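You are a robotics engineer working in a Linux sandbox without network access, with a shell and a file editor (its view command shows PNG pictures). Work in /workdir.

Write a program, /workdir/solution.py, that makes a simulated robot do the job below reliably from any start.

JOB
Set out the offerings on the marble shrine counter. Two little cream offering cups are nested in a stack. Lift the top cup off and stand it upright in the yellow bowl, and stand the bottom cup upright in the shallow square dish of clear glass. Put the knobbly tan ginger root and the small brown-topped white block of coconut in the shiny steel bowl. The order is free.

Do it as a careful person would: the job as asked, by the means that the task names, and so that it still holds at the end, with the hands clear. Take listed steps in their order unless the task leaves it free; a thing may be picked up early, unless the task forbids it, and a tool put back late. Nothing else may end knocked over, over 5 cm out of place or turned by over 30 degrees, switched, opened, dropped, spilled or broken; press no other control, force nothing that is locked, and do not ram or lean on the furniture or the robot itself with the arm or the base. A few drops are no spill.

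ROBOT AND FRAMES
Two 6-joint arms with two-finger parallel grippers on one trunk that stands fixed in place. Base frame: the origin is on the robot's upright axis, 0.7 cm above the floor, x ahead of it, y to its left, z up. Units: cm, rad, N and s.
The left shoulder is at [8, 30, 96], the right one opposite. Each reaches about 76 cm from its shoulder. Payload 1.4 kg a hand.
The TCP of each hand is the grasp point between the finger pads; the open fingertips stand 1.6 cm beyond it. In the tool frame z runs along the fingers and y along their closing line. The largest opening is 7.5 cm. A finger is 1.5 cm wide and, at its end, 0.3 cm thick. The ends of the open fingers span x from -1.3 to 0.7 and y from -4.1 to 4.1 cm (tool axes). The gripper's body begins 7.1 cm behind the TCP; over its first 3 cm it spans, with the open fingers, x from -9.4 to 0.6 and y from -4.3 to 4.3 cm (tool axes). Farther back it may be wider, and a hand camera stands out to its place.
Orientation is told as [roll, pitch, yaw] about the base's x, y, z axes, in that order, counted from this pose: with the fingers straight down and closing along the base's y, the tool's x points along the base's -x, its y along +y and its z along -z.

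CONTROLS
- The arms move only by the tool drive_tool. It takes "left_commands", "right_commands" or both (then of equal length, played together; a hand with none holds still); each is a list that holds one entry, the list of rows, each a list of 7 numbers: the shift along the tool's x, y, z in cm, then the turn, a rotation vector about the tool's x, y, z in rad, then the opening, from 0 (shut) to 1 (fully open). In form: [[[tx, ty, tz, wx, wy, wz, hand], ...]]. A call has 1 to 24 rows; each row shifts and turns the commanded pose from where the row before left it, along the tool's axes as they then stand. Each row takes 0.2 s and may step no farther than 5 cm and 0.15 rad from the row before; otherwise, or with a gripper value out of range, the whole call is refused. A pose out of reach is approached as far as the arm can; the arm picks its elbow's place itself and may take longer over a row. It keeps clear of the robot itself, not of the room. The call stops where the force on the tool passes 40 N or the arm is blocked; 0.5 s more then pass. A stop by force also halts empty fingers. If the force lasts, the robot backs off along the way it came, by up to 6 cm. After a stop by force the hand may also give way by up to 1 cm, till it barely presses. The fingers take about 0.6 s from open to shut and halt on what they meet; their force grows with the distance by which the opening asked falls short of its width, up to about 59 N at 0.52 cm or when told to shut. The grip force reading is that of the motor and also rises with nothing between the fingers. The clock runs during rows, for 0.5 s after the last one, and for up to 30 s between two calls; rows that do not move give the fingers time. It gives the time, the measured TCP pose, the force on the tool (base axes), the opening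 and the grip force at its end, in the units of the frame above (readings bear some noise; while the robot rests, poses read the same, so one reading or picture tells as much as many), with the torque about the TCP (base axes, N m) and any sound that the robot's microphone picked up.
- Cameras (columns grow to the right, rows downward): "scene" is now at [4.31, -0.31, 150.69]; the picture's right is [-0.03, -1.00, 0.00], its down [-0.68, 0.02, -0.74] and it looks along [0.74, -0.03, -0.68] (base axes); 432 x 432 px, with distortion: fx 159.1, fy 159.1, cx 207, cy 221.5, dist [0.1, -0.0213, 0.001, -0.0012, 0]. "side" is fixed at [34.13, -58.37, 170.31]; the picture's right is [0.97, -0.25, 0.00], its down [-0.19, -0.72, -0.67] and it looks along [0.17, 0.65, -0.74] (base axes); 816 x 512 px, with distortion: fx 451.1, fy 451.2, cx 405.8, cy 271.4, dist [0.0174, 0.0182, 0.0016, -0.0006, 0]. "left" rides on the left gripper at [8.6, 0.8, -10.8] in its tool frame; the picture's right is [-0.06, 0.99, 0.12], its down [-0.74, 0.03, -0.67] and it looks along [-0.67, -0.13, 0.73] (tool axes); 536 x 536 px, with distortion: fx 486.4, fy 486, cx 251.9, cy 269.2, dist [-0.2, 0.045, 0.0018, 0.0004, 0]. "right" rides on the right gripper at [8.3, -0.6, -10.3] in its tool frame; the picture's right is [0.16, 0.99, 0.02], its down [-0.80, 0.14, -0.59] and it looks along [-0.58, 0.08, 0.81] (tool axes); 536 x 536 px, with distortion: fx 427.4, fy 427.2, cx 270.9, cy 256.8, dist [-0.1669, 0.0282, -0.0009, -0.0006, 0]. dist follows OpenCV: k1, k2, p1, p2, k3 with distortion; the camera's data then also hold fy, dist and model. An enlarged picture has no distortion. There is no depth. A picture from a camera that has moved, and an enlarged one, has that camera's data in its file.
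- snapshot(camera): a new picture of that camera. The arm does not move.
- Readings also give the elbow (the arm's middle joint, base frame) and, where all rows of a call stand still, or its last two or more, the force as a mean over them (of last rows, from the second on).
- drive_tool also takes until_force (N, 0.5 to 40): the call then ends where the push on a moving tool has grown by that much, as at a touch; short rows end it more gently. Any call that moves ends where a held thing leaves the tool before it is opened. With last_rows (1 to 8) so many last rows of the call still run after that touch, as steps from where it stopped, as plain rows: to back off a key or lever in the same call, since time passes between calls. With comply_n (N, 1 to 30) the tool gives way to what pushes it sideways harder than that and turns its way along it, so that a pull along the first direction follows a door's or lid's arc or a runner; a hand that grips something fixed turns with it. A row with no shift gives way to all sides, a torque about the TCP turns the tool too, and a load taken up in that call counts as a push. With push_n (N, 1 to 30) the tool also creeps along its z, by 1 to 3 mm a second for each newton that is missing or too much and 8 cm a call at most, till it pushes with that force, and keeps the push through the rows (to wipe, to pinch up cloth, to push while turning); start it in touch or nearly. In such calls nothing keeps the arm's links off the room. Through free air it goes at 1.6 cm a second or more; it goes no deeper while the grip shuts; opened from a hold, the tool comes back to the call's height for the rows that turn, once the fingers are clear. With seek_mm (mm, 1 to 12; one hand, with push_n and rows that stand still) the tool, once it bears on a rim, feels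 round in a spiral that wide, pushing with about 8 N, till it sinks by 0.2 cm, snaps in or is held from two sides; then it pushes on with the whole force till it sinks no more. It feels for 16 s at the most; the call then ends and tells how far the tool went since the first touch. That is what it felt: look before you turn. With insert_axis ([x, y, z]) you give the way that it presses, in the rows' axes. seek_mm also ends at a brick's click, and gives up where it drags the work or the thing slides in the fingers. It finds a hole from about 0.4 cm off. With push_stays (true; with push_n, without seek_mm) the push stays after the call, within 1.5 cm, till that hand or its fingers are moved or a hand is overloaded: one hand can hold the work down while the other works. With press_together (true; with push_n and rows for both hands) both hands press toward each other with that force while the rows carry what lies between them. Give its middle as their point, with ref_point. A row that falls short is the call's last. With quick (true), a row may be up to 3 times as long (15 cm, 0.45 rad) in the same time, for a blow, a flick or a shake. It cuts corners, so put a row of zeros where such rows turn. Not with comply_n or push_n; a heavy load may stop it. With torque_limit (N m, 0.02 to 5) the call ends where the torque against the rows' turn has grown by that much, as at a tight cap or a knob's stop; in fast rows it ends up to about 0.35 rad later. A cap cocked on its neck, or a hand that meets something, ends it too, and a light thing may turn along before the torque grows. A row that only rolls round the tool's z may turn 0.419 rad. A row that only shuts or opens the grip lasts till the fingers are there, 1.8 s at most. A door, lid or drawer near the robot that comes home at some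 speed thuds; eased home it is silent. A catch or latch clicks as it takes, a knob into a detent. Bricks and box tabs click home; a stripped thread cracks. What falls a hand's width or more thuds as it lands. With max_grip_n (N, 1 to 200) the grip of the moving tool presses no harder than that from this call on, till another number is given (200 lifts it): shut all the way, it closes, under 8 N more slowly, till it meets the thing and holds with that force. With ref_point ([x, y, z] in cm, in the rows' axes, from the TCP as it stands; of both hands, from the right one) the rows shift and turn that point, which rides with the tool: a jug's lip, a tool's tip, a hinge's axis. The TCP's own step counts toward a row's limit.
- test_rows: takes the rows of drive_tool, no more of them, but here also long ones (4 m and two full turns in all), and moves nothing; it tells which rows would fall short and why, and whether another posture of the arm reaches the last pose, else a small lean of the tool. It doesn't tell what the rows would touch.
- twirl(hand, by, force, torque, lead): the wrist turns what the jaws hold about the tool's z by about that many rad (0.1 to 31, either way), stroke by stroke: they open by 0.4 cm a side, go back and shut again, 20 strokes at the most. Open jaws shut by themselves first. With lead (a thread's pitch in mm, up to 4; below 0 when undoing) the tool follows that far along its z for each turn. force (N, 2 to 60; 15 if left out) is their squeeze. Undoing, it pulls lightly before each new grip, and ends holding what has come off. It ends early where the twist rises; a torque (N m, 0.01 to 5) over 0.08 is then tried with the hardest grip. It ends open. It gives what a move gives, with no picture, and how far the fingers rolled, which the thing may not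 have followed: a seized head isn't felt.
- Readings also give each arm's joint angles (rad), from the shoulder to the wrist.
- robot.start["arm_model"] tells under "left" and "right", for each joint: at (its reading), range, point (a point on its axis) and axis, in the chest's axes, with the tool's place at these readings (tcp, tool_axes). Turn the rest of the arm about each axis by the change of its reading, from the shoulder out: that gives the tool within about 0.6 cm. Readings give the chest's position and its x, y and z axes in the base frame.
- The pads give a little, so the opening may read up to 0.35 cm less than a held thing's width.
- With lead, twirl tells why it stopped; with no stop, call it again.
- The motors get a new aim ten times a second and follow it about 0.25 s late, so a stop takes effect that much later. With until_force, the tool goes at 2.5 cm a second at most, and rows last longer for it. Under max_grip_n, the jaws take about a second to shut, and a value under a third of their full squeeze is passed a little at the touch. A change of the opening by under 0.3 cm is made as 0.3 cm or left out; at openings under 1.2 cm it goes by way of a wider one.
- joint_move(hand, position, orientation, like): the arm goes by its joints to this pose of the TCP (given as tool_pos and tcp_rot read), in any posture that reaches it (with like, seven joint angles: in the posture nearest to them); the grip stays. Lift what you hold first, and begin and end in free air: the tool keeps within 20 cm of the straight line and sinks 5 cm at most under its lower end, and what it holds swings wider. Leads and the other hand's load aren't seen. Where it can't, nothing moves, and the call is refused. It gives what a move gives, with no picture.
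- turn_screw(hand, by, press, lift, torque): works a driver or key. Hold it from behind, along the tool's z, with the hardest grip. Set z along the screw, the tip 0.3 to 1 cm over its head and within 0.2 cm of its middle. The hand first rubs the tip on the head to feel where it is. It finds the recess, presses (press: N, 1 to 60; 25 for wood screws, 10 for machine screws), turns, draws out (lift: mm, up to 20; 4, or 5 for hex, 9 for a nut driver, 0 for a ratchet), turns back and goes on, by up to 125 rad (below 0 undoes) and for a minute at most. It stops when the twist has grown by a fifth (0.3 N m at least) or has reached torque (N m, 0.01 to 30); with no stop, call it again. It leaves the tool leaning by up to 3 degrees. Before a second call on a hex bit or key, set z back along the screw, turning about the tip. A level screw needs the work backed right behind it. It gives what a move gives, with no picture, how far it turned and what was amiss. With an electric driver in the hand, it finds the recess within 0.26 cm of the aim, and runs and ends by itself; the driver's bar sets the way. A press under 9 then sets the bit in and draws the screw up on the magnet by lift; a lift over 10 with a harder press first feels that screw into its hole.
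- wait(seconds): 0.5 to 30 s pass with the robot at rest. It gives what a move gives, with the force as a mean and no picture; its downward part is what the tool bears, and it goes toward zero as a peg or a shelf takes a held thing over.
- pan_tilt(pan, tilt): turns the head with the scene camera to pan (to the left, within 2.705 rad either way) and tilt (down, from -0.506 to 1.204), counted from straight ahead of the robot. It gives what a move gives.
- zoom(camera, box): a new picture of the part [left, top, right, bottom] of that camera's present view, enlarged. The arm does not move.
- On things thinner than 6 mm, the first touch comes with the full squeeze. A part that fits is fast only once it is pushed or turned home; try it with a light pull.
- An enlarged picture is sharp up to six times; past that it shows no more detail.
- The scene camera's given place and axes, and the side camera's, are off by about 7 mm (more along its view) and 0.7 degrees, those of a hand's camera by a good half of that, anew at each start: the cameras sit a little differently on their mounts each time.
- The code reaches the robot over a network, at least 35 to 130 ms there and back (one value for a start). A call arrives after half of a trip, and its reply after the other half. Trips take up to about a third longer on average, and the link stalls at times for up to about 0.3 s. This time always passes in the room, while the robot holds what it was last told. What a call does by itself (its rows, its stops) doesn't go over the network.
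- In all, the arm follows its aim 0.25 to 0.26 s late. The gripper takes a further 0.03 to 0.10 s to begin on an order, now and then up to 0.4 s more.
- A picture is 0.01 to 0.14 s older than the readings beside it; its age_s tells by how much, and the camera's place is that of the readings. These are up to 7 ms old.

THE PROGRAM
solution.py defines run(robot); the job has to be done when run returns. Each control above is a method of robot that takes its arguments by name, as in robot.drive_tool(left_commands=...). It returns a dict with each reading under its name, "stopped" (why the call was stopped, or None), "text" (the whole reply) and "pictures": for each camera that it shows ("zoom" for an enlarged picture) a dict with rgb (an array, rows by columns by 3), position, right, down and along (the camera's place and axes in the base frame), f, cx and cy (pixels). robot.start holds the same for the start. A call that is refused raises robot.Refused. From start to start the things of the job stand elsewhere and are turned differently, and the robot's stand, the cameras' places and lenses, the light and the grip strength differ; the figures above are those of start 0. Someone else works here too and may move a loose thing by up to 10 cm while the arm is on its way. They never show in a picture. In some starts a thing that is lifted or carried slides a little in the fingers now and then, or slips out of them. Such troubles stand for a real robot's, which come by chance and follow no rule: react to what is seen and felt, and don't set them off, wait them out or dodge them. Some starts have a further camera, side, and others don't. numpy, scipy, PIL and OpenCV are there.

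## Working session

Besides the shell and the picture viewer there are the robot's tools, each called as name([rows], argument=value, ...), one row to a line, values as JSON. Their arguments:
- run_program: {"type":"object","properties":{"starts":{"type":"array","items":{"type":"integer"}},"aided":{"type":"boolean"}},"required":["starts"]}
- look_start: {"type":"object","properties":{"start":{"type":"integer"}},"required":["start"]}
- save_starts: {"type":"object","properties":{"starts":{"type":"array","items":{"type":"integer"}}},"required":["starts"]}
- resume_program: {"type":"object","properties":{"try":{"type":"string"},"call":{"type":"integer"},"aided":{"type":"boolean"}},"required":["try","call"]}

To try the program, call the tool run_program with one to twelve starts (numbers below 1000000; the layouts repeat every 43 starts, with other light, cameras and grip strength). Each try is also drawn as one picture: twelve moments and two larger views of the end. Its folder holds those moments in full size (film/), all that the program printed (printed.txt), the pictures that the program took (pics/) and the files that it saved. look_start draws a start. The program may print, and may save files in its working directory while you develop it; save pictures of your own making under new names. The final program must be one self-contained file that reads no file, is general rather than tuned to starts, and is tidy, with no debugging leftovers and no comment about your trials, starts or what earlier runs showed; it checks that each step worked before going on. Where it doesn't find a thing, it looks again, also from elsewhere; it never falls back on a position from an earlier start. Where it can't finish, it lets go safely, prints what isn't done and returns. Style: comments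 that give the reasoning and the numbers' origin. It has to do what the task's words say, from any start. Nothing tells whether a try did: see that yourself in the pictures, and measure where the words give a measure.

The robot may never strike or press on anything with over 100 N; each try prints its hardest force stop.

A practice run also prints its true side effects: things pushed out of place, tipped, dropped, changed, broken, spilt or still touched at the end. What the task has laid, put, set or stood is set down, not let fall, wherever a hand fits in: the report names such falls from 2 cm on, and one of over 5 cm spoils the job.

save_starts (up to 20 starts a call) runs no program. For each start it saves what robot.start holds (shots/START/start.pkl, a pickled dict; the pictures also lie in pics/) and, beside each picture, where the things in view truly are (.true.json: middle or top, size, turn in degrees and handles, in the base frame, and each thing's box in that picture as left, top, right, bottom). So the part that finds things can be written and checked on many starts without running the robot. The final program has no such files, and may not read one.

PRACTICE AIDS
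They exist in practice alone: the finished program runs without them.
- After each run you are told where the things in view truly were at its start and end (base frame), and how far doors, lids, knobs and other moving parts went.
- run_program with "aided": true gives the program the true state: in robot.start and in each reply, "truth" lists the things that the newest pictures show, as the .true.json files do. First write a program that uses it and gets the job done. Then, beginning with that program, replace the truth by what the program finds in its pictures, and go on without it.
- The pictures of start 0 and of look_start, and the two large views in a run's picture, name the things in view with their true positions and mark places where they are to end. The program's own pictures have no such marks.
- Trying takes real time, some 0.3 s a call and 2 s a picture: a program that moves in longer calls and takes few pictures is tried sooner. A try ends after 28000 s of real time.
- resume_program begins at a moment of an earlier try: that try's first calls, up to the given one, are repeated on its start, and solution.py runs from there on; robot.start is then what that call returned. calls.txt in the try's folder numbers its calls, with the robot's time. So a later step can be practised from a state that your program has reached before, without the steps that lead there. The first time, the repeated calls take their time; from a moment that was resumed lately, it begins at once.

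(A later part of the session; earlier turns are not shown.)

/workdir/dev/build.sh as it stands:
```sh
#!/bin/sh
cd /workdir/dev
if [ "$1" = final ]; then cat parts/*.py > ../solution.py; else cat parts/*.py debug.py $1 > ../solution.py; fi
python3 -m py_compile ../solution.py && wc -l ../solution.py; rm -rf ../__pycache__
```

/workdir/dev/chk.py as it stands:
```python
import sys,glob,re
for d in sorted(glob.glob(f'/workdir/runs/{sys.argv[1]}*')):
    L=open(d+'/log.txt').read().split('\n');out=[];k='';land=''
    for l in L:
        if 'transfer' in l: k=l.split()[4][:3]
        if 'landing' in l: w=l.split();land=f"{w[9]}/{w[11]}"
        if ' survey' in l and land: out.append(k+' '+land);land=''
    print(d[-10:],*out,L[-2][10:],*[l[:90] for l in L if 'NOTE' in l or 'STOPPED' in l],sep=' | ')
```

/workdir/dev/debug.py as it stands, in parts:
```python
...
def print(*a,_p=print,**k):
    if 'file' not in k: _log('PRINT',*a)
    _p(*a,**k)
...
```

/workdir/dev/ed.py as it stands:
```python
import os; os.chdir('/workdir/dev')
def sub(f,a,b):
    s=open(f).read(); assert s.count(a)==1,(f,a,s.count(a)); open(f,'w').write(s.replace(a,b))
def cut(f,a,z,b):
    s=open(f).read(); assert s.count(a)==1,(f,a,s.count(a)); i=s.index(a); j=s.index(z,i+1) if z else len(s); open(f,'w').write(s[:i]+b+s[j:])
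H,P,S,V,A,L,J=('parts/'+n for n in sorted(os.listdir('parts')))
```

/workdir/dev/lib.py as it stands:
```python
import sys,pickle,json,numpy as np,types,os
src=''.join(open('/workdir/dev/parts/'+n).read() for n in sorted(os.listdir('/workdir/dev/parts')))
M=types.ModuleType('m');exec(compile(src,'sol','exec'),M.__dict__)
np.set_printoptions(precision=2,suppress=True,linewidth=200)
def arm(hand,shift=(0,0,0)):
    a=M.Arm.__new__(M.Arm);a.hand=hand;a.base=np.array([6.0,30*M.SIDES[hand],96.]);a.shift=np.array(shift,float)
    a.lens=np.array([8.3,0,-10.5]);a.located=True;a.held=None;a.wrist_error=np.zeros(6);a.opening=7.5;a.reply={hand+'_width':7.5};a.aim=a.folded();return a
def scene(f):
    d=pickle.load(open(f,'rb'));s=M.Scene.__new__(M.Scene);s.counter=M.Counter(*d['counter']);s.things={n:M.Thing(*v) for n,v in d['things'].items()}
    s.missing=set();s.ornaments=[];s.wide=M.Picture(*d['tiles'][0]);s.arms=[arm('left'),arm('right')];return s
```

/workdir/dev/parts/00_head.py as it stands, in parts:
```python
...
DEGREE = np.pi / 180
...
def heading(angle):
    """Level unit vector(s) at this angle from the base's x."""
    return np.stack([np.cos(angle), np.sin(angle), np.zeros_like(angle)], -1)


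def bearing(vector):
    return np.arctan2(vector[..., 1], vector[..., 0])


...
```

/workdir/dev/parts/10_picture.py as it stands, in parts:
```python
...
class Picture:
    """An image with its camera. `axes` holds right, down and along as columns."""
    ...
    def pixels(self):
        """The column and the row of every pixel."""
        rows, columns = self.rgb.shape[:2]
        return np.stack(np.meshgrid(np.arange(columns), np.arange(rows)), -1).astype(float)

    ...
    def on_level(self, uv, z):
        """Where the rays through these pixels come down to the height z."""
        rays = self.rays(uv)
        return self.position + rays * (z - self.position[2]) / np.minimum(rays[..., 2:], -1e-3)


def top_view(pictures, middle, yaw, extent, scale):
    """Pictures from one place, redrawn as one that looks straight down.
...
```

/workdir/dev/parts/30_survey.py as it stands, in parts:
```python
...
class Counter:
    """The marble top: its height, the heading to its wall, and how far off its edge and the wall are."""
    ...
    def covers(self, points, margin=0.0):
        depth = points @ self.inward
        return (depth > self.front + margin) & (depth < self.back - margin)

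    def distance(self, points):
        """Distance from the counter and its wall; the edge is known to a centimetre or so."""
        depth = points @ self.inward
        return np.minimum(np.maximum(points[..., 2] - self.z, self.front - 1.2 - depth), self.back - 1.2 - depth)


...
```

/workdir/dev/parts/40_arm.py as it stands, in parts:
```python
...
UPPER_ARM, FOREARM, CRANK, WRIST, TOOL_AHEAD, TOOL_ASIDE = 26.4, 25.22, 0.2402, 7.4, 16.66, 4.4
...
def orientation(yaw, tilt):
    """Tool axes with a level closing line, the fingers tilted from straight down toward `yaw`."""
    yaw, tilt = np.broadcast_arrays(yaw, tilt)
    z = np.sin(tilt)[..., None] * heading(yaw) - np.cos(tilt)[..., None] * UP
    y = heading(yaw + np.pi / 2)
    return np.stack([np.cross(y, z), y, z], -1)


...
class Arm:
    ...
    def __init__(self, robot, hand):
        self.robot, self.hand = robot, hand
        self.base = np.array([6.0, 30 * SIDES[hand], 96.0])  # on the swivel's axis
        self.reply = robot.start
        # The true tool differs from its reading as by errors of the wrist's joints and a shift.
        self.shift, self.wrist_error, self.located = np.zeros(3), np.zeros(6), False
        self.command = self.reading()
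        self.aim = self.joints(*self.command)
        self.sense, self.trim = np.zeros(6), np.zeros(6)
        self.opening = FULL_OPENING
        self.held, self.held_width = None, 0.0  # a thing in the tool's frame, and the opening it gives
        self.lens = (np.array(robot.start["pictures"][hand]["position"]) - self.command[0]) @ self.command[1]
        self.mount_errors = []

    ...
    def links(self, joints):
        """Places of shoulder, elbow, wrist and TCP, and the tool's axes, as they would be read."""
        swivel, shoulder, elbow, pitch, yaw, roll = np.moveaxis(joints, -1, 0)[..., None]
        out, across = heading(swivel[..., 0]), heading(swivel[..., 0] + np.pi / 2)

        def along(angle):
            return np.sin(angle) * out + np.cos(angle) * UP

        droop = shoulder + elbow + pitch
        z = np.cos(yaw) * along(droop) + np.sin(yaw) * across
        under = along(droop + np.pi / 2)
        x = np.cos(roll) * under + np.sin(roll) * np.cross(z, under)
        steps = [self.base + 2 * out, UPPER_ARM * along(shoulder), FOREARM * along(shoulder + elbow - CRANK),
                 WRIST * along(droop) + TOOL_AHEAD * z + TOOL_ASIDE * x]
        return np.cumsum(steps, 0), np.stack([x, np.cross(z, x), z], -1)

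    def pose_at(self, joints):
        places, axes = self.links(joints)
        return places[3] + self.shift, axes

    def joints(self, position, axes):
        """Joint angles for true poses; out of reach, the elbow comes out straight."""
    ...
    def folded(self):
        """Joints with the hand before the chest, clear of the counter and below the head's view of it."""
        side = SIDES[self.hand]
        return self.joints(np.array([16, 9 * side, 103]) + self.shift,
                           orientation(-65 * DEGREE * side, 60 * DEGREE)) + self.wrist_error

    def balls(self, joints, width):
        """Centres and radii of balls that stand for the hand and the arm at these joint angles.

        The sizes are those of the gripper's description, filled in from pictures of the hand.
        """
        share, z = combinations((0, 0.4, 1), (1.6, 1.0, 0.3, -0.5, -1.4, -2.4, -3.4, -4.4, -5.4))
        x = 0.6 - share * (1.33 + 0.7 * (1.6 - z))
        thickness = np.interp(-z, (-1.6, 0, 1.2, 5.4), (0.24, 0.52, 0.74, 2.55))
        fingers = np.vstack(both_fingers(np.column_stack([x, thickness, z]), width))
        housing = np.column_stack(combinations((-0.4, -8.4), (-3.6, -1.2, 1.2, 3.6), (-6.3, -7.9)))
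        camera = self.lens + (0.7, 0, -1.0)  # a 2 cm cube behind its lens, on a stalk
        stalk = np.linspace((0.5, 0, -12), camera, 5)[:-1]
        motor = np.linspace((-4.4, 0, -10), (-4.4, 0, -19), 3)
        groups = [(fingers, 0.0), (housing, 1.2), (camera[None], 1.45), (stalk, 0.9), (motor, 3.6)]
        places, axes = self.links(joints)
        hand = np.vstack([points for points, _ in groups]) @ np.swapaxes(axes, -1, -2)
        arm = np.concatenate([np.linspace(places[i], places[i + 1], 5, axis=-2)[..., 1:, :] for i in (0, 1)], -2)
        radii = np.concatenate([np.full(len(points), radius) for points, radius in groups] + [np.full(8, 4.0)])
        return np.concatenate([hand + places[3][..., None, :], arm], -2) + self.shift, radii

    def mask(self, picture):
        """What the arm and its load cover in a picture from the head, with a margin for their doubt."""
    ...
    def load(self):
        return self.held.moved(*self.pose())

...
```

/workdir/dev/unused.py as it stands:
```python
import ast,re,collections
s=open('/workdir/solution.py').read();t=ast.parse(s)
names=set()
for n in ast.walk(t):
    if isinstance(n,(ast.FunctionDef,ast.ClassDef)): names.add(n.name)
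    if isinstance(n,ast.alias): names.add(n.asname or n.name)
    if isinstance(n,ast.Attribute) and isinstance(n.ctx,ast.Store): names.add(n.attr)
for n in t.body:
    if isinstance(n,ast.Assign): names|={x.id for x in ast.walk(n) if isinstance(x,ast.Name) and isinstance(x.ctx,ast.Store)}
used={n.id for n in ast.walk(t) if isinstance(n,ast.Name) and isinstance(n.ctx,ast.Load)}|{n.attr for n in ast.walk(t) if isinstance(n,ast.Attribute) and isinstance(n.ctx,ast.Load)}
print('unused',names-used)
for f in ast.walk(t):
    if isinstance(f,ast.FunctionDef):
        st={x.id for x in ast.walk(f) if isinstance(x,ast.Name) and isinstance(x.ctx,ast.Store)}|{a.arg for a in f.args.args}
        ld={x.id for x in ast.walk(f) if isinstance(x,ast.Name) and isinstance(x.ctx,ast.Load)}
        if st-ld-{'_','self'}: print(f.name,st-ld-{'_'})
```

View /tmp/a.png

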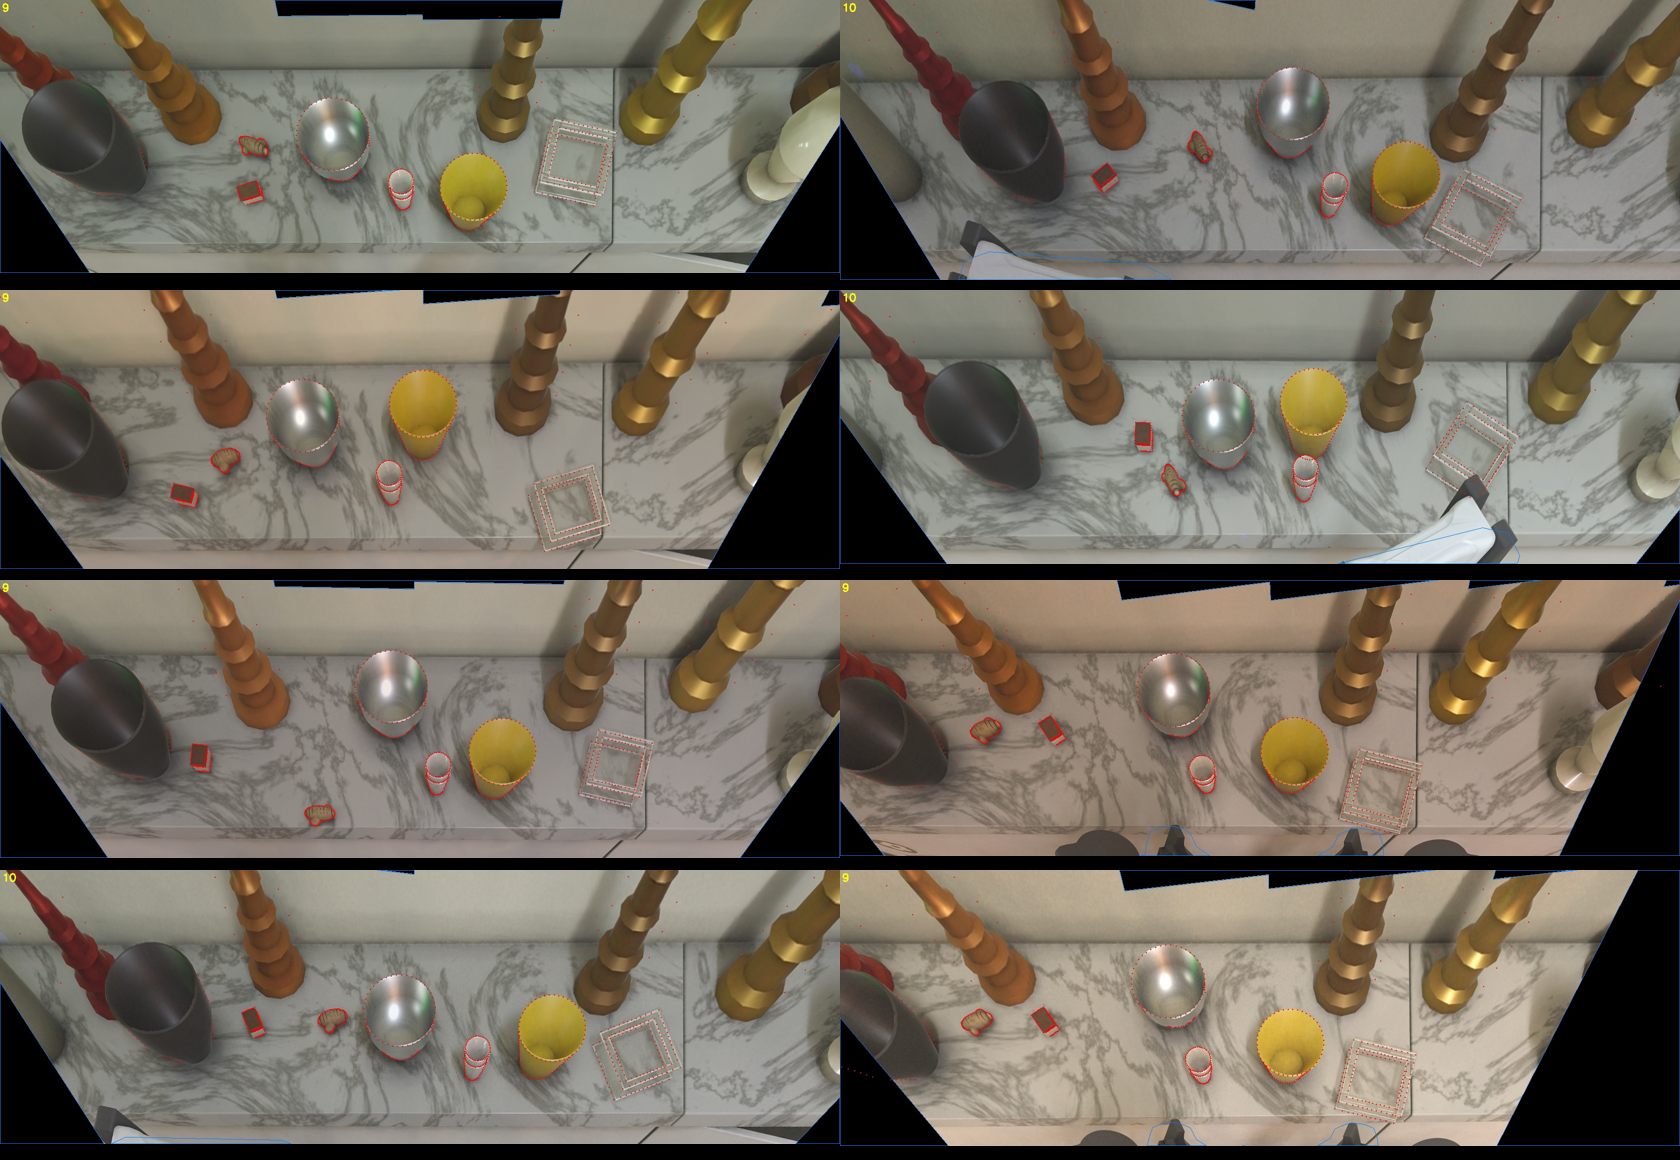

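```bash
cd /workdir/dev; cat > /tmp/e.py <<'E'
from ed import *
sub(A,'''"""Places of shoulder, elbow, wrist and TCP, and the tool's axes, as they would be read."""''','''"""Places of shoulder, elbow, the forearm's crank, wrist and TCP, and the tool's axes, as they would be read."""''')
sub(A,"""        steps = [self.base + 2 * out, UPPER_ARM * along(shoulder), FOREARM * along(shoulder + elbow - CRANK),
""","""        steps = [self.base + 2 * out, UPPER_ARM * along(shoulder),
                 FOREARM * np.sin(CRANK) * along(shoulder + elbow - np.pi / 2),
                 FOREARM * np.cos(CRANK) * along(shoulder + elbow),
""")
s=open(A).read();print(s.count('places[3]'));open(A,'w').write(s.replace('places[3]','places[-1]'))
sub(A,"""        places, axes = self.links(joints)
        hand = np""","""        (shoulder, elbow, crank, wrist, tcp), axes = self.links(joints)
        hand = np""")
sub(A,"""        arm = np.concatenate([np.linspace(places[i], places[i + 1], 5, axis=-2)[..., 1:, :] for i in (0, 1)], -2)
""","""        arm = np.stack([*np.linspace(shoulder, elbow, 5)[1:], crank, *np.linspace(elbow, wrist, 5)[1:]], -2)
""")
sub(A,"np.full(8, 4.0)","np.full(9, 4.0)")
sub(A,"hand + places[-1][..., None, :]","hand + tcp[..., None, :]")
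E
PYTHONPATH=. python3 /tmp/e.py; grep -n "links(" parts/*.py debug.py; cat > /tmp/f.py <<'E'
import sys;sys.path.insert(0,'/workdir/dev')
from lib import *
for s in (2,15,31,0,27):
    st=pickle.load(open(f'/workdir/shots/{s}/start.pkl','rb'));print(s,[ (k,st[k]) for k in st if 'pan' in k],st['pictures']['scene']['position'],st['left_tool_pos'],st['right_tool_pos'])
a=arm('right');print(a.folded(),a.links(a.folded())[0])
for yaw,front in ((0,30),(-20,40),(-40,45),(-52,50),(-52,57),(-65,52),(20,40),(45,50)):
    c=M.Counter(95,yaw*M.DEGREE,front,front+35)
    eye=np.array([*(4.3*M.heading(np.float64(c.yaw)))[:2],150.7])
    pic=M.Picture(np.zeros((10,10,3)),eye,np.eye(3),[1,1],[0,0])
    v=M.top_view([pic],c.middle,c.yaw,(120,50),3);g=v.on_level(v.pixels(),95);top=c.covers(g,0)
    out=[]
    for d in range(-60,21,10):
        a.aim=a.folded()+[d*M.DEGREE,0,0,0,0,0]
        m=a.mask(v)&top;cs,r=a.balls(a.aim,7.5)
        out.append(f'{d}:{m.sum()/9:.0f}/{(c.distance(cs)-r).min():.0f}')
    print(yaw,front,*out)
E
python3 /tmp/f.py
```

```text
4
parts/40_arm.py:80:        turns = least_squares(lambda x: turn_vector(axes.T @ self.links(joints + np.r_[0, 0, 0, x])[1]), np.zeros(3))
parts/40_arm.py:89:    def links(self, joints):
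parts/40_arm.py:108:        places, axes = self.links(joints)
parts/40_arm.py:161:        (shoulder, elbow, crank, wrist, tcp), axes = self.links(joints)
parts/40_arm.py:187:                places, axes = self.links(led.clip(LOWEST - 0.06, HIGHEST + 0.06))
2 [('head pan, tilt', [0.586, 0.641])] [  3.2    5.19 151.63] [15.93, 53.71, 98.57] [39.72, -29.96, 88.45]
15 [('head pan, tilt', [-1.07, 0.712])] [ -0.25  -7.95 150.97] [39.75, 30.27, 89.15] [15.92, -53.62, 98.52]
31 [('head pan, tilt', [0.637, 0.831])] [  2.2    5.03 149.93] [15.92, 53.28, 97.98] [39.57, -30.02, 88.43]
0 [('head pan, tilt', [-0.035, 0.745])] [  4.31  -0.31 150.69] [30.59, 30.01, 88.45] [39.68, -29.85, 88.39]
27 [('head pan, tilt', [0.117, 0.853])] [  3.69   0.97 149.75] [30.65, 30.08, 103.34] [23.61, -46.35, 103.46]
[ 1.12 -0.95  2.46  0.58  0.01 -0.01] [[  6.88 -28.2   96.  ]
 [ -2.53 -47.5  111.37]
 [ -2.68 -47.82 117.36]
 [  8.03 -25.84 118.84]
 [ 16.    -9.   103.  ]]
0 30 -60:270/7 -50:235/7 -40:181/7 -30:121/7 -20:66/7 -10:22/7 0:0/8 10:0/12 20:0/15
-20 40 -60:345/7 -50:273/7 -40:187/7 -30:91/7 -20:28/9 -10:0/12 0:0/15 10:0/18 20:0/14
-40 45 -60:511/7 -50:428/7 -40:314/7 -30:201/9 -20:116/12 -10:133/15 0:165/12 10:212/10 20:312/9
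-52 50 -60:438/7 -50:337/8 -40:233/11 -30:186/14 -20:263/15 -10:356/12 0:463/11 10:519/9 20:542/9
-52 57 -60:138/11 -50:42/14 -40:2/17 -30:0/21 -20:0/22 -10:82/19 0:203/16 10:316/13 20:383/12
-65 52 -60:425/9 -50:356/12 -40:380/15 -30:484/14 -20:582/12 -10:637/10 0:646/9 10:632/9 20:598/9
20 40 -60:0/18 -50:0/18 -40:0/18 -30:0/18 -20:0/19 -10:0/21 0:0/23 10:0/26 20:0/28
45 50 -60:0/44 -50:0/42 -40:0/41 -30:0/40 -20:0/41 -10:0/40 0:0/41 10:0/42 20:0/44
```

```bash
cd /workdir/dev; cat > /tmp/e.py <<'E'
from ed import *
sub(A,"""        self.reply = robot.start
""","""        self.reply = robot.start
        self.gaze = bearing(np.array(robot.start["pictures"]["scene"]["along"]))  # the head faces the counter
""")
sub(A,"""        return self.joints(np.array([16, 9 * side, 103]) + self.shift,
                           orientation(-65 * DEGREE * side, 60 * DEGREE)) + self.wrist_error
""","""        joints = self.joints(np.array([16, 9 * side, 103]) + self.shift, orientation(-65 * DEGREE * side, 60 * DEGREE))
        # The elbow points outward; it swings back if the counter lies to that side, which it would hide.
        joints[0] += 0.5 * side * max(side * self.gaze - 10 * DEGREE, 0)
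        return joints + self.wrist_error
""")
E
PYTHONPATH=. python3 /tmp/e.py; sed -i 's/a.located=True;/a.located=True;a.gaze=0.;/' lib.py; sh build.sh; awk 'length>120' parts/*.py
```

```text
1830 ../solution.py
```

run_program(starts=[27,187], aided=true)

```text
start 27: the program ran to its end; ended at 236 s after 171 calls; force stops 0; side effects: none; picture: runs/057_start27/film.png
truly, at the start (base frame, cm): offering cup middle [38.9, 11.1, 98.8], turned -180.0 degrees; yellow dish middle [41.1, -5.5, 98.8], turned 60.0 degrees; offering cup middle [38.9, 11.1, 97.6], turned -180.0 degrees; glass ashtray middle [37.1, -22.7, 97.0], turned 167.0 degrees; fresh ginger root middle [49.1, 54.7, 96.9], turned -67.0 degrees; weighing bowl middle [52.3, 16.2, 98.6], turned -90.0 degrees; dried coconut piece middle [49.0, 41.5, 96.6], turned 33.0 degrees; offering vase middle [41.9, -60.9, 104.7], turned 127.0 degrees; pagoda ornament middle [58.2, 49.3, 107.4], turned -180.0 degrees; pagoda ornament middle [56.6, -38.0, 114.8], turned 139.0 degrees; incense bowl middle [42.6, 67.3, 100.3], turned -176.0 degrees; pagoda ornament middle [59.1, -70.7, 119.5], turned -180.0 degrees; pagoda ornament middle [56.7, -16.7, 110.9], turned -150.0 degrees
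truly, at the end (base frame, cm): offering cup middle [41.3, -5.7, 98.0], turned 166.0 degrees; yellow dish middle [41.1, -5.5, 98.8], turned 60.0 degrees; offering cup middle [42.9, -20.7, 98.4], turned 145.0 degrees; glass ashtray middle [42.3, -20.8, 97.0], turned 167.0 degrees; fresh ginger root middle [53.4, 15.2, 97.3], turned -162.0 degrees; weighing bowl middle [52.2, 16.2, 98.6], turned -90.0 degrees; dried coconut piece middle [50.8, 17.6, 97.7], turned -60.0 degrees; pagoda ornament middle [56.7, -16.7, 110.9], turned -150.0 degrees

start 187: the program ran to its end; ended at 274 s after 175 calls; force stops 0; side effects: none; picture: runs/057_start187/film.png
truly, at the start (base frame, cm): offering cup middle [31.3, -57.2, 98.0], turned 128.0 degrees; yellow dish middle [36.5, -66.3, 98.1], turned 21.0 degrees; offering cup middle [31.3, -57.2, 96.8], turned 128.0 degrees; glass ashtray middle [9.0, -82.6, 96.4], turned 5.0 degrees; fresh ginger root middle [52.4, -42.8, 96.1], turned 146.0 degrees; weighing bowl middle [48.8, -54.1, 97.8], turned 116.0 degrees; dried coconut piece middle [62.1, -46.0, 95.8], turned 126.0 degrees; pagoda ornament middle [28.7, -81.8, 110.4], turned 153.0 degrees
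truly, at the end (base frame, cm): offering cup middle [36.9, -66.7, 97.2], turned 126.0 degrees; yellow dish middle [36.5, -66.3, 98.1], turned 21.0 degrees; offering cup middle [9.0, -82.9, 97.8], turned 76.0 degrees; glass ashtray middle [9.0, -82.6, 96.4], turned 5.0 degrees; fresh ginger root middle [48.9, -54.9, 96.5], turned 91.0 degrees; weighing bowl middle [48.9, -54.6, 97.8], turned 116.0 degrees; dried coconut piece middle [49.2, -56.4, 98.4], turned 106.0 degrees
Moving the bottom cup: the bottom cup is no longer where it was.
```

```bash
cd /workdir/dev; python3 chk.py 057; python3 -c "
from PIL import Image;import glob
f=sorted(glob.glob('/workdir/runs/057_start187/s[0-9]*.jpg'));a=[Image.open(x) for x in (f[0],f[1],f[-2],f[-1])]
a=[i.resize((i.size[0]//2,i.size[1]//2)) for i in a]
o=Image.new('RGB',(1680,2*290))
for k,i in enumerate(a):o.paste(i,(840*(k%2),290*(k//2)))
o.save('/tmp/a.png')"; sh build.sh final; python3 unused.py; awk 'length>120' ../solution.py; grep -n -i -E "trial|start [0-9]|runs?\b|earlier|debug|truth" ../solution.py
```

```text
7_start187 | sta 0.00/-0.00 | gin 0.00/0.33 | coc 0.00/2.08 | cup 0.00/0.01 |  end cpu 102.31 rss 494
57_start27 | sta 0.00/-0.00 | cup 0.00/0.00 | gin 0.40/1.31 | coc 0.00/1.49 |  end cpu 93.23 rss 465
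1735 ../solution.py
unused {'run'}
426:    """Which way the edges of a picture run, whatever their contrast.
518:    """The heading, near the head's, across which the longest straight lines run."""
536:    # The run of rows with the greatest sum, where a row counts for it from a third of full veining on.
1729:def run(robot):
```

View /tmp/a.png

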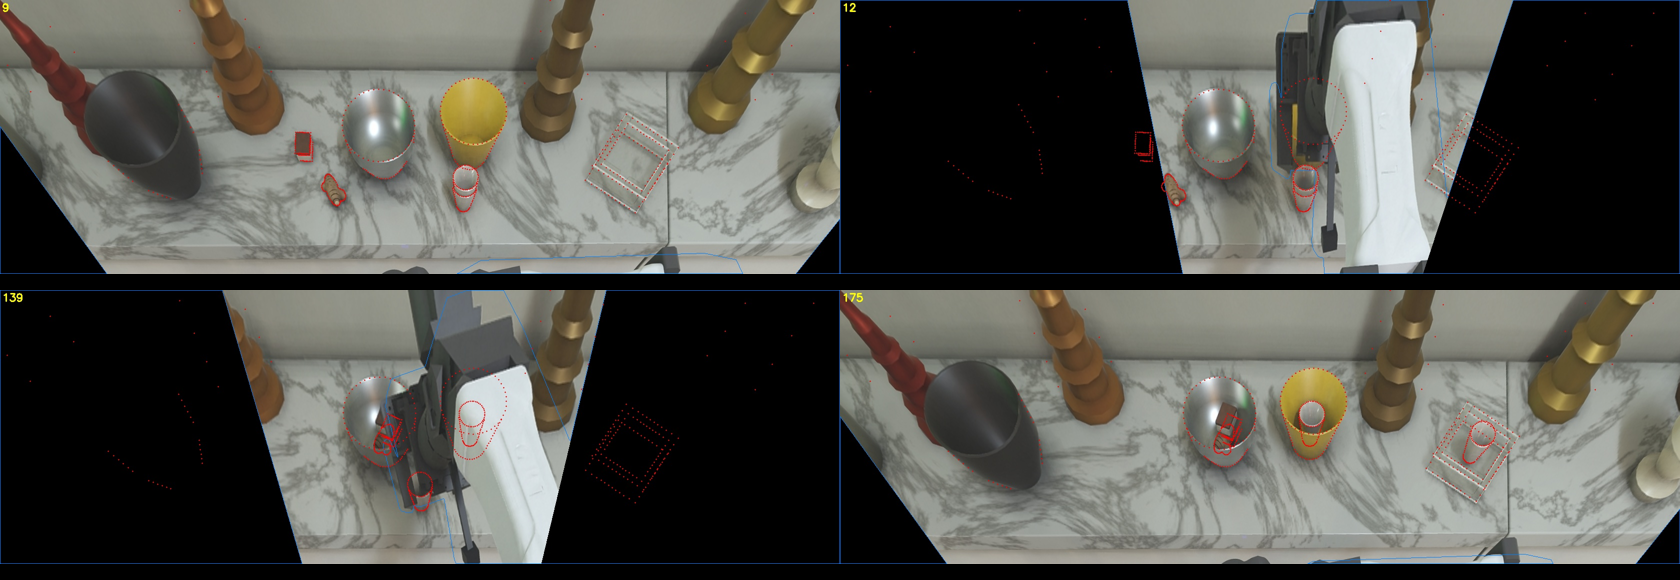

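```bash
cd /workdir/dev; sh build.sh
```

```text
1830 ../solution.py
```

run_program(starts=[102,116,97,197,203,174,198], aided=true)

```text
start 102: the program ran to its end; ended at 262 s after 166 calls; force stops 0; side effects: fresh ginger root was let fall 4 cm into its place; picture: runs/058_start102/film.png
truly, at the start (base frame, cm): offering cup middle [59.3, -8.9, 97.0], turned 177.0 degrees; yellow dish middle [59.3, -21.7, 97.1], turned -94.0 degrees; offering cup middle [59.3, -8.9, 95.8], turned 177.0 degrees; glass ashtray middle [55.6, -41.8, 95.3], turned 64.0 degrees; fresh ginger root middle [56.6, 16.1, 95.1], turned 82.0 degrees; weighing bowl middle [75.8, 10.7, 96.8], turned -40.0 degrees; dried coconut piece middle [63.5, 36.1, 94.8], turned 144.0 degrees; incense bowl middle [68.0, 48.5, 98.5], turned 170.0 degrees; pagoda ornament middle [72.9, -32.2, 109.4], turned 179.0 degrees; pagoda ornament middle [78.5, 32.3, 106.4], turned 131.0 degrees
truly, at the end (base frame, cm): offering cup middle [59.7, -21.7, 96.2], turned 159.0 degrees; yellow dish middle [59.4, -21.7, 97.1], turned -94.0 degrees; offering cup middle [56.0, -41.9, 96.7], turned 150.0 degrees; glass ashtray middle [55.6, -41.8, 95.3], turned 64.0 degrees; fresh ginger root middle [77.3, 11.4, 95.8], turned 108.0 degrees; weighing bowl middle [75.6, 10.7, 96.8], turned -39.0 degrees; dried coconut piece middle [74.6, 10.3, 95.2], turned 109.0 degrees

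start 116: the program ran to its end; ended at 272 s after 164 calls; force stops 0; side effects: fresh ginger root was let fall 4 cm into its place; picture: runs/058_start116/film.png
truly, at the start (base frame, cm): offering cup middle [56.6, -9.3, 97.2], turned 175.0 degrees; yellow dish middle [54.1, -28.7, 97.2], turned -20.0 degrees; offering cup middle [56.6, -9.3, 96.0], turned 175.0 degrees; glass ashtray middle [54.0, -42.9, 95.4], turned 84.0 degrees; fresh ginger root middle [53.7, 20.0, 95.3], turned -174.0 degrees; weighing bowl middle [71.2, 5.0, 97.0], turned -85.0 degrees; dried coconut piece middle [63.5, 25.0, 95.0], turned 2.0 degrees; incense bowl middle [65.5, 47.9, 98.7], turned 146.0 degrees; pagoda ornament middle [77.2, 30.4, 105.7], turned -178.0 degrees; pagoda ornament middle [68.2, -32.4, 108.4], turned -155.0 degrees
truly, at the end (base frame, cm): offering cup middle [54.3, -28.8, 96.4], turned 154.0 degrees; yellow dish middle [54.1, -28.7, 97.2], turned -20.0 degrees; offering cup middle [54.1, -43.3, 96.8], turned 128.0 degrees; glass ashtray middle [54.0, -42.9, 95.4], turned 84.0 degrees; fresh ginger root middle [72.2, 5.3, 95.7], turned 144.0 degrees; weighing bowl middle [71.1, 5.1, 97.0], turned -85.0 degrees; dried coconut piece middle [69.2, 5.5, 96.7], turned -43.0 degrees

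start 97: the program ran to its end; ended at 299 s after 179 calls; force stops 0; side effects: none; picture: runs/058_start97/film.png
truly, at the start (base frame, cm): offering cup middle [62.1, 1.3, 98.3], turned 176.0 degrees; yellow dish middle [73.9, -6.5, 98.4], turned -37.0 degrees; offering cup middle [62.1, 1.3, 97.1], turned 176.0 degrees; glass ashtray middle [63.5, -27.3, 96.6], turned -23.0 degrees; fresh ginger root middle [66.7, 35.8, 96.4], turned 118.0 degrees; weighing bowl middle [68.9, 14.9, 98.1], turned 90.0 degrees; dried coconut piece middle [61.2, 43.9, 96.1], turned 61.0 degrees; pagoda ornament middle [75.0, -47.0, 114.1], turned -141.0 degrees; incense bowl middle [70.9, 56.4, 99.9], turned -154.0 degrees; pagoda ornament middle [80.7, -23.2, 110.7], turned -174.0 degrees; pagoda ornament middle [82.4, 35.9, 106.9], turned -161.0 degrees
truly, at the end (base frame, cm): offering cup middle [74.3, -6.5, 97.5], turned 164.0 degrees; yellow dish middle [73.9, -6.5, 98.4], turned -37.0 degrees; offering cup middle [63.7, -27.3, 98.0], turned 150.0 degrees; glass ashtray middle [63.5, -27.3, 96.6], turned -23.0 degrees; fresh ginger root middle [68.7, 14.3, 96.8], turned 46.0 degrees; weighing bowl middle [68.8, 14.9, 98.1], turned 91.0 degrees; dried coconut piece middle [69.1, 17.2, 97.5], turned -8.0 degrees
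Moving the bottom cup: the bottom cup is no longer where it was.

start 197: the program ran to its end; ended at 248 s after 168 calls; force stops 0; side effects: none; picture: runs/058_start197/film.png
truly, at the start (base frame, cm): offering cup middle [54.7, 0.8, 98.9], turned -175.0 degrees; yellow dish middle [55.5, -12.5, 99.0], turned 123.0 degrees; offering cup middle [54.7, 0.8, 97.8], turned -175.0 degrees; glass ashtray middle [70.3, -32.4, 97.3], turned 179.0 degrees; fresh ginger root middle [50.2, 36.7, 97.1], turned -75.0 degrees; weighing bowl middle [59.2, 13.0, 98.8], turned 18.0 degrees; dried coconut piece middle [59.2, 34.4, 96.8], turned -84.0 degrees; incense bowl middle [54.0, 59.1, 100.5], turned 155.0 degrees; pagoda ornament middle [70.8, 36.0, 107.4], turned -179.0 degrees
truly, at the end (base frame, cm): offering cup middle [55.4, -12.7, 98.2], turned 164.0 degrees; yellow dish middle [55.5, -12.5, 99.0], turned 123.0 degrees; offering cup middle [69.5, -32.4, 98.7], turned 145.0 degrees; glass ashtray middle [70.3, -32.4, 97.3], turned 179.0 degrees; fresh ginger root middle [59.9, 11.9, 97.5], turned -77.0 degrees; weighing bowl middle [59.4, 12.6, 98.8], turned 19.0 degrees; dried coconut piece middle [59.6, 10.6, 99.4], turned -137.0 degrees

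start 203: the program ran to its end; ended at 252 s after 156 calls; force stops 0; side effects: none; picture: runs/058_start203/film.png
truly, at the start (base frame, cm): offering cup middle [52.7, 31.8, 97.5], turned -140.0 degrees; yellow dish middle [62.9, 23.4, 97.6], turned 62.0 degrees; offering cup middle [52.7, 31.8, 96.3], turned -140.0 degrees; glass ashtray middle [74.4, 9.1, 95.7], turned 152.0 degrees; fresh ginger root middle [42.6, 59.4, 95.6], turned 144.0 degrees; weighing bowl middle [48.4, 46.8, 97.3], turned 29.0 degrees; dried coconut piece middle [32.1, 71.2, 95.3], turned 64.0 degrees; incense bowl middle [21.2, 79.0, 99.1], turned -133.0 degrees; pagoda ornament middle [43.6, 75.4, 105.8], turned -133.0 degrees
truly, at the end (base frame, cm): offering cup middle [63.9, 22.8, 96.7], turned -153.0 degrees; yellow dish middle [62.9, 23.4, 97.6], turned 62.0 degrees; offering cup middle [73.6, 9.3, 97.2], turned -134.0 degrees; glass ashtray middle [74.4, 9.1, 95.7], turned 152.0 degrees; fresh ginger root middle [47.8, 48.1, 96.0], turned -148.0 degrees; weighing bowl middle [48.5, 46.8, 97.3], turned 29.0 degrees; dried coconut piece middle [49.9, 45.9, 96.6], turned -36.0 degrees

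start 174: the program ran to its end; ended at 261 s after 163 calls; force stops 0; side effects: none; picture: runs/058_start174/film.png
truly, at the start (base frame, cm): offering cup middle [51.8, 31.6, 98.5], turned -137.0 degrees; yellow dish middle [60.4, 23.0, 98.6], turned -44.0 degrees; offering cup middle [51.8, 31.6, 97.4], turned -137.0 degrees; glass ashtray middle [67.9, 9.5, 96.9], turned -74.0 degrees; fresh ginger root middle [42.6, 58.4, 96.7], turned 66.0 degrees; weighing bowl middle [56.7, 47.0, 98.4], turned 113.0 degrees; dried coconut piece middle [25.6, 68.1, 96.4], turned -7.0 degrees; incense bowl middle [16.9, 77.5, 100.1], turned -173.0 degrees; pagoda ornament middle [35.9, 75.0, 108.4], turned -149.0 degrees; pagoda ornament middle [16.2, 98.0, 104.6], turned -112.0 degrees
truly, at the end (base frame, cm): offering cup middle [60.2, 22.9, 97.8], turned -153.0 degrees; yellow dish middle [60.4, 23.0, 98.6], turned -44.0 degrees; offering cup middle [68.4, 9.6, 98.3], turned -161.0 degrees; glass ashtray middle [67.9, 9.5, 96.9], turned -74.0 degrees; fresh ginger root middle [56.7, 48.1, 97.1], turned 41.0 degrees; weighing bowl middle [56.7, 47.0, 98.4], turned 113.0 degrees; dried coconut piece middle [57.8, 49.1, 99.0], turned -57.0 degrees

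start 198: the program ran to its end; ended at 280 s after 174 calls; force stops 0; side effects: none; picture: runs/058_start198/film.png
truly, at the start (base frame, cm): offering cup middle [54.4, -0.7, 98.0], turned -177.0 degrees; yellow dish middle [56.3, -12.0, 98.0], turned 135.0 degrees; offering cup middle [54.4, -0.7, 96.8], turned -177.0 degrees; glass ashtray middle [58.7, -35.2, 96.3], turned 80.0 degrees; fresh ginger root middle [47.0, 21.8, 96.1], turned 93.0 degrees; weighing bowl middle [67.5, 8.5, 97.8], turned 27.0 degrees; dried coconut piece middle [57.0, 45.8, 95.8], turned 178.0 degrees; incense bowl middle [57.1, 56.6, 99.5], turned 172.0 degrees; pagoda ornament middle [69.9, 35.1, 106.9], turned -176.0 degrees; pagoda ornament middle [73.1, -26.9, 109.4], turned -165.0 degrees
truly, at the end (base frame, cm): offering cup middle [57.6, -11.7, 97.2], turned 175.0 degrees; yellow dish middle [56.3, -12.0, 98.0], turned 135.0 degrees; offering cup middle [59.3, -35.6, 97.7], turned 165.0 degrees; glass ashtray middle [58.7, -35.2, 96.3], turned 80.0 degrees; fresh ginger root middle [67.4, 7.6, 96.6], turned 130.0 degrees; weighing bowl middle [67.6, 8.6, 97.8], turned 28.0 degrees; dried coconut piece middle [69.8, 9.1, 97.2], turned 110.0 degrees
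```

```bash
cd /workdir/dev; python3 chk.py 058; cat chk.py; for s in 102 116; do grep -A32 "transfer left ginger" ../runs/058_start$s/log.txt | grep -E "transfer|landing|held|settle|grip" | cut -c1-150 | head -22; done
```

```text
8_start102 | sta 0.00/0.00 | cup 0.00/-0.01 | gin 0.60/3.95 | coc 0.00/4.01 |  end cpu 91.67 rss 481
8_start116 | sta 0.00/-0.00 | cup 0.00/-0.00 | gin 0.80/3.00 | coc 1.20/3.40 |  end cpu 114.44 rss 477
8_start174 | sta 0.00/-0.00 | cup 0.00/-0.00 | gin 0.00/0.34 | coc 0.00/2.10 |  end cpu 104.73 rss 471
8_start197 | sta 0.00/-0.00 | cup 0.00/-0.00 | gin 0.00/0.37 | coc 0.00/2.14 |  end cpu 95.14 rss 457
8_start198 | sta 0.00/0.01 | cup 0.00/0.01 | gin 1.00/1.59 | coc 0.00/2.45 |  end cpu 129.64 rss 487
8_start203 | sta 0.00/0.00 | cup 0.00/-0.00 | gin 0.00/0.30 | coc 0.00/1.53 |  end cpu 99.96 rss 460
58_start97 | sta 1.20/1.27 | gin 2.00/1.98 | coc 0.00/2.45 | cup 0.00/0.00 |  end cpu 124.96 rss 471
import sys,glob,re
for d in sorted(glob.glob(f'/workdir/runs/{sys.argv[1]}*')):
    L=open(d+'/log.txt').read().split('\n');out=[];k='';land=''
    for l in L:
        if 'transfer' in l: k=l.split()[4][:3]
        if 'landing' in l: w=l.split();land=f"{w[9]}/{w[11]}"
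        if ' survey' in l and land: out.append(k+' '+land);land=''
    print(d[-10:],*out,L[-2][10:],*[l[:90] for l in L if 'NOTE' in l or 'STOPPED' in l],sep=' | ')
 94  129.2 transfer left ginger reach 51 10.37 grasp 3.05 yaw -79 tilt 48 3.00 5.3s
 94  129.2 transfer right ginger reach 67 none 0.1s
 94  129.2 transfer left ginger reach 52 10.47 grasp 2.68 yaw -9 tilt 40 5.90 4.9s
 94  129.2 transfer left ginger reach 51 3.91 grasp 2.69 yaw -7 tilt 46 5.90 0.6s
 97  152.6 transfer left ginger reach 51 9.99 grasp 2.79 yaw -83 tilt 50 3.00 5.9s
102  165.8   settle [-0.05 -0.02 -0.11] trim [-2  0  8  0  0  3] F [6.3, -0.4, 3.0]
104  168.9   grip 0.00 -> 2.68 28.90
106  170.6   look l reg [ 0.78  0.8  -0.88] [-0.39 -1.18 -2.19] held [-0.01 -0.01  0.95] lean 2 0.60
106  170.6   landing 7.47 yaw -15 tilt 66 fall 0.60 total 3.95 0.1s
108  175.8   look l reg [ 0.83  0.59 -0.9 ] [ 0.54 -0.88 -1.37] held [-0.1   0.03  0.96] lean 10 1.01
110  178.8   look l NOREG [ 0.83  0.59 -0.83] [ 0.54 -0.88 -1.37] held [-0.15  0.01  1.03] lean 15 0.56
110  178.8   landing 7.74 yaw -15 tilt 66 fall 0.60 total 3.95 0.1s
112  181.2   settle [ 0.07 -0.03  0.  ] trim [-1 -1 -6 -4 -1 -3] F [-15.0, 4.6, -3.7]
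115  184.0   settle [0.01 0.02 0.21] trim [  0 -15  -5  -7   0   0] F [-6.7, 2.7, -2.8]
116  185.2   grip 2.48 -> 2.68 17.30
117  186.7   grip 2.80 -> 2.78 0.00
118  188.2   grip 3.13 -> 3.07 0.00
119  189.4   grip 3.68 -> 3.69 0.10
128  197.7 transfer left coconut reach 57 8.16 grasp 1.14 yaw 50 tilt 48 4.02 1.4s
128  197.7 transfer right coconut reach 86 none 0.0s
128  197.7 transfer left coconut reach 52 7.67 grasp 0.74 yaw -38 tilt 42 2.80 1.7s
128  197.7 transfer left coconut reach 57 2.32 grasp 1.14 yaw 50 tilt 48 4.02 0.3s
 97  136.5 transfer left ginger reach 46 5.75 grasp 0.67 yaw 7 tilt 30 3.00 7.2s
 97  136.5 transfer right ginger reach 66 9.38 grasp 1.35 yaw 15 tilt 70 3.00 0.5s
100  165.9 transfer left ginger reach 46 6.44 grasp 0.67 yaw 7 tilt 30 3.00 5.7s
104  177.9   settle [0.07 0.07 0.12] trim [ 0  2 -5 -1 -1  3] F [-7.1, 2.4, -3.9]
106  180.7   grip 0.00 -> 2.60 27.60
108  182.5   look l reg [-2.59 -0.44  1.07] [-3.56 -1.14 -2.12] held [ 0.25 -0.    1.33] lean 0 0.93
108  182.5   landing 5.87 yaw -22 tilt 63 fall 0.60 total 2.80 0.1s
110  185.6   look l reg [-1.38 -0.89  0.43] [-2.82 -1.13 -1.82] held [ 0.25 -0.    1.33] lean 12 0.93
112  188.9   look l reg [-1.64 -0.71  0.45] [-2.75 -0.87 -1.62] held [ 0.25 -0.    1.33] lean 32 0.93
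112  188.9   landing 5.68 yaw -22 tilt 63 fall 0.80 total 3.00 0.1s
114  191.4   settle [-0.05  0.01 -0.02] trim [  0 -12  -8  -5   1  -2] F [-3.1, 0.3, -3.4]
116  193.3   settle [-0.09  0.03 -0.03] trim [ 0 -7 -7 -9  7 -2] F [-4.1, 2.2, -1.0]
117  194.3   grip 2.40 -> 2.60 23.00
118  195.9   grip 2.72 -> 2.74 0.00
119  196.9   grip 3.05 -> 3.05 0.00
120  198.2   grip 3.60 -> 3.56 0.00
129  206.0 transfer left coconut reach 55 6.80 grasp 0.66 yaw 2 tilt 46 2.80 0.8s
129  206.0 transfer right coconut reach 76 none 0.0s
132  233.4 transfer left coconut reach 55 7.05 grasp 0.66 yaw 2 tilt 46 2.80 0.9s
139  243.6   settle [ 0.06  0.04 -0.12] trim [-3  2  9 -9  4  0] F [2.5, -1.0, 0.2]
```

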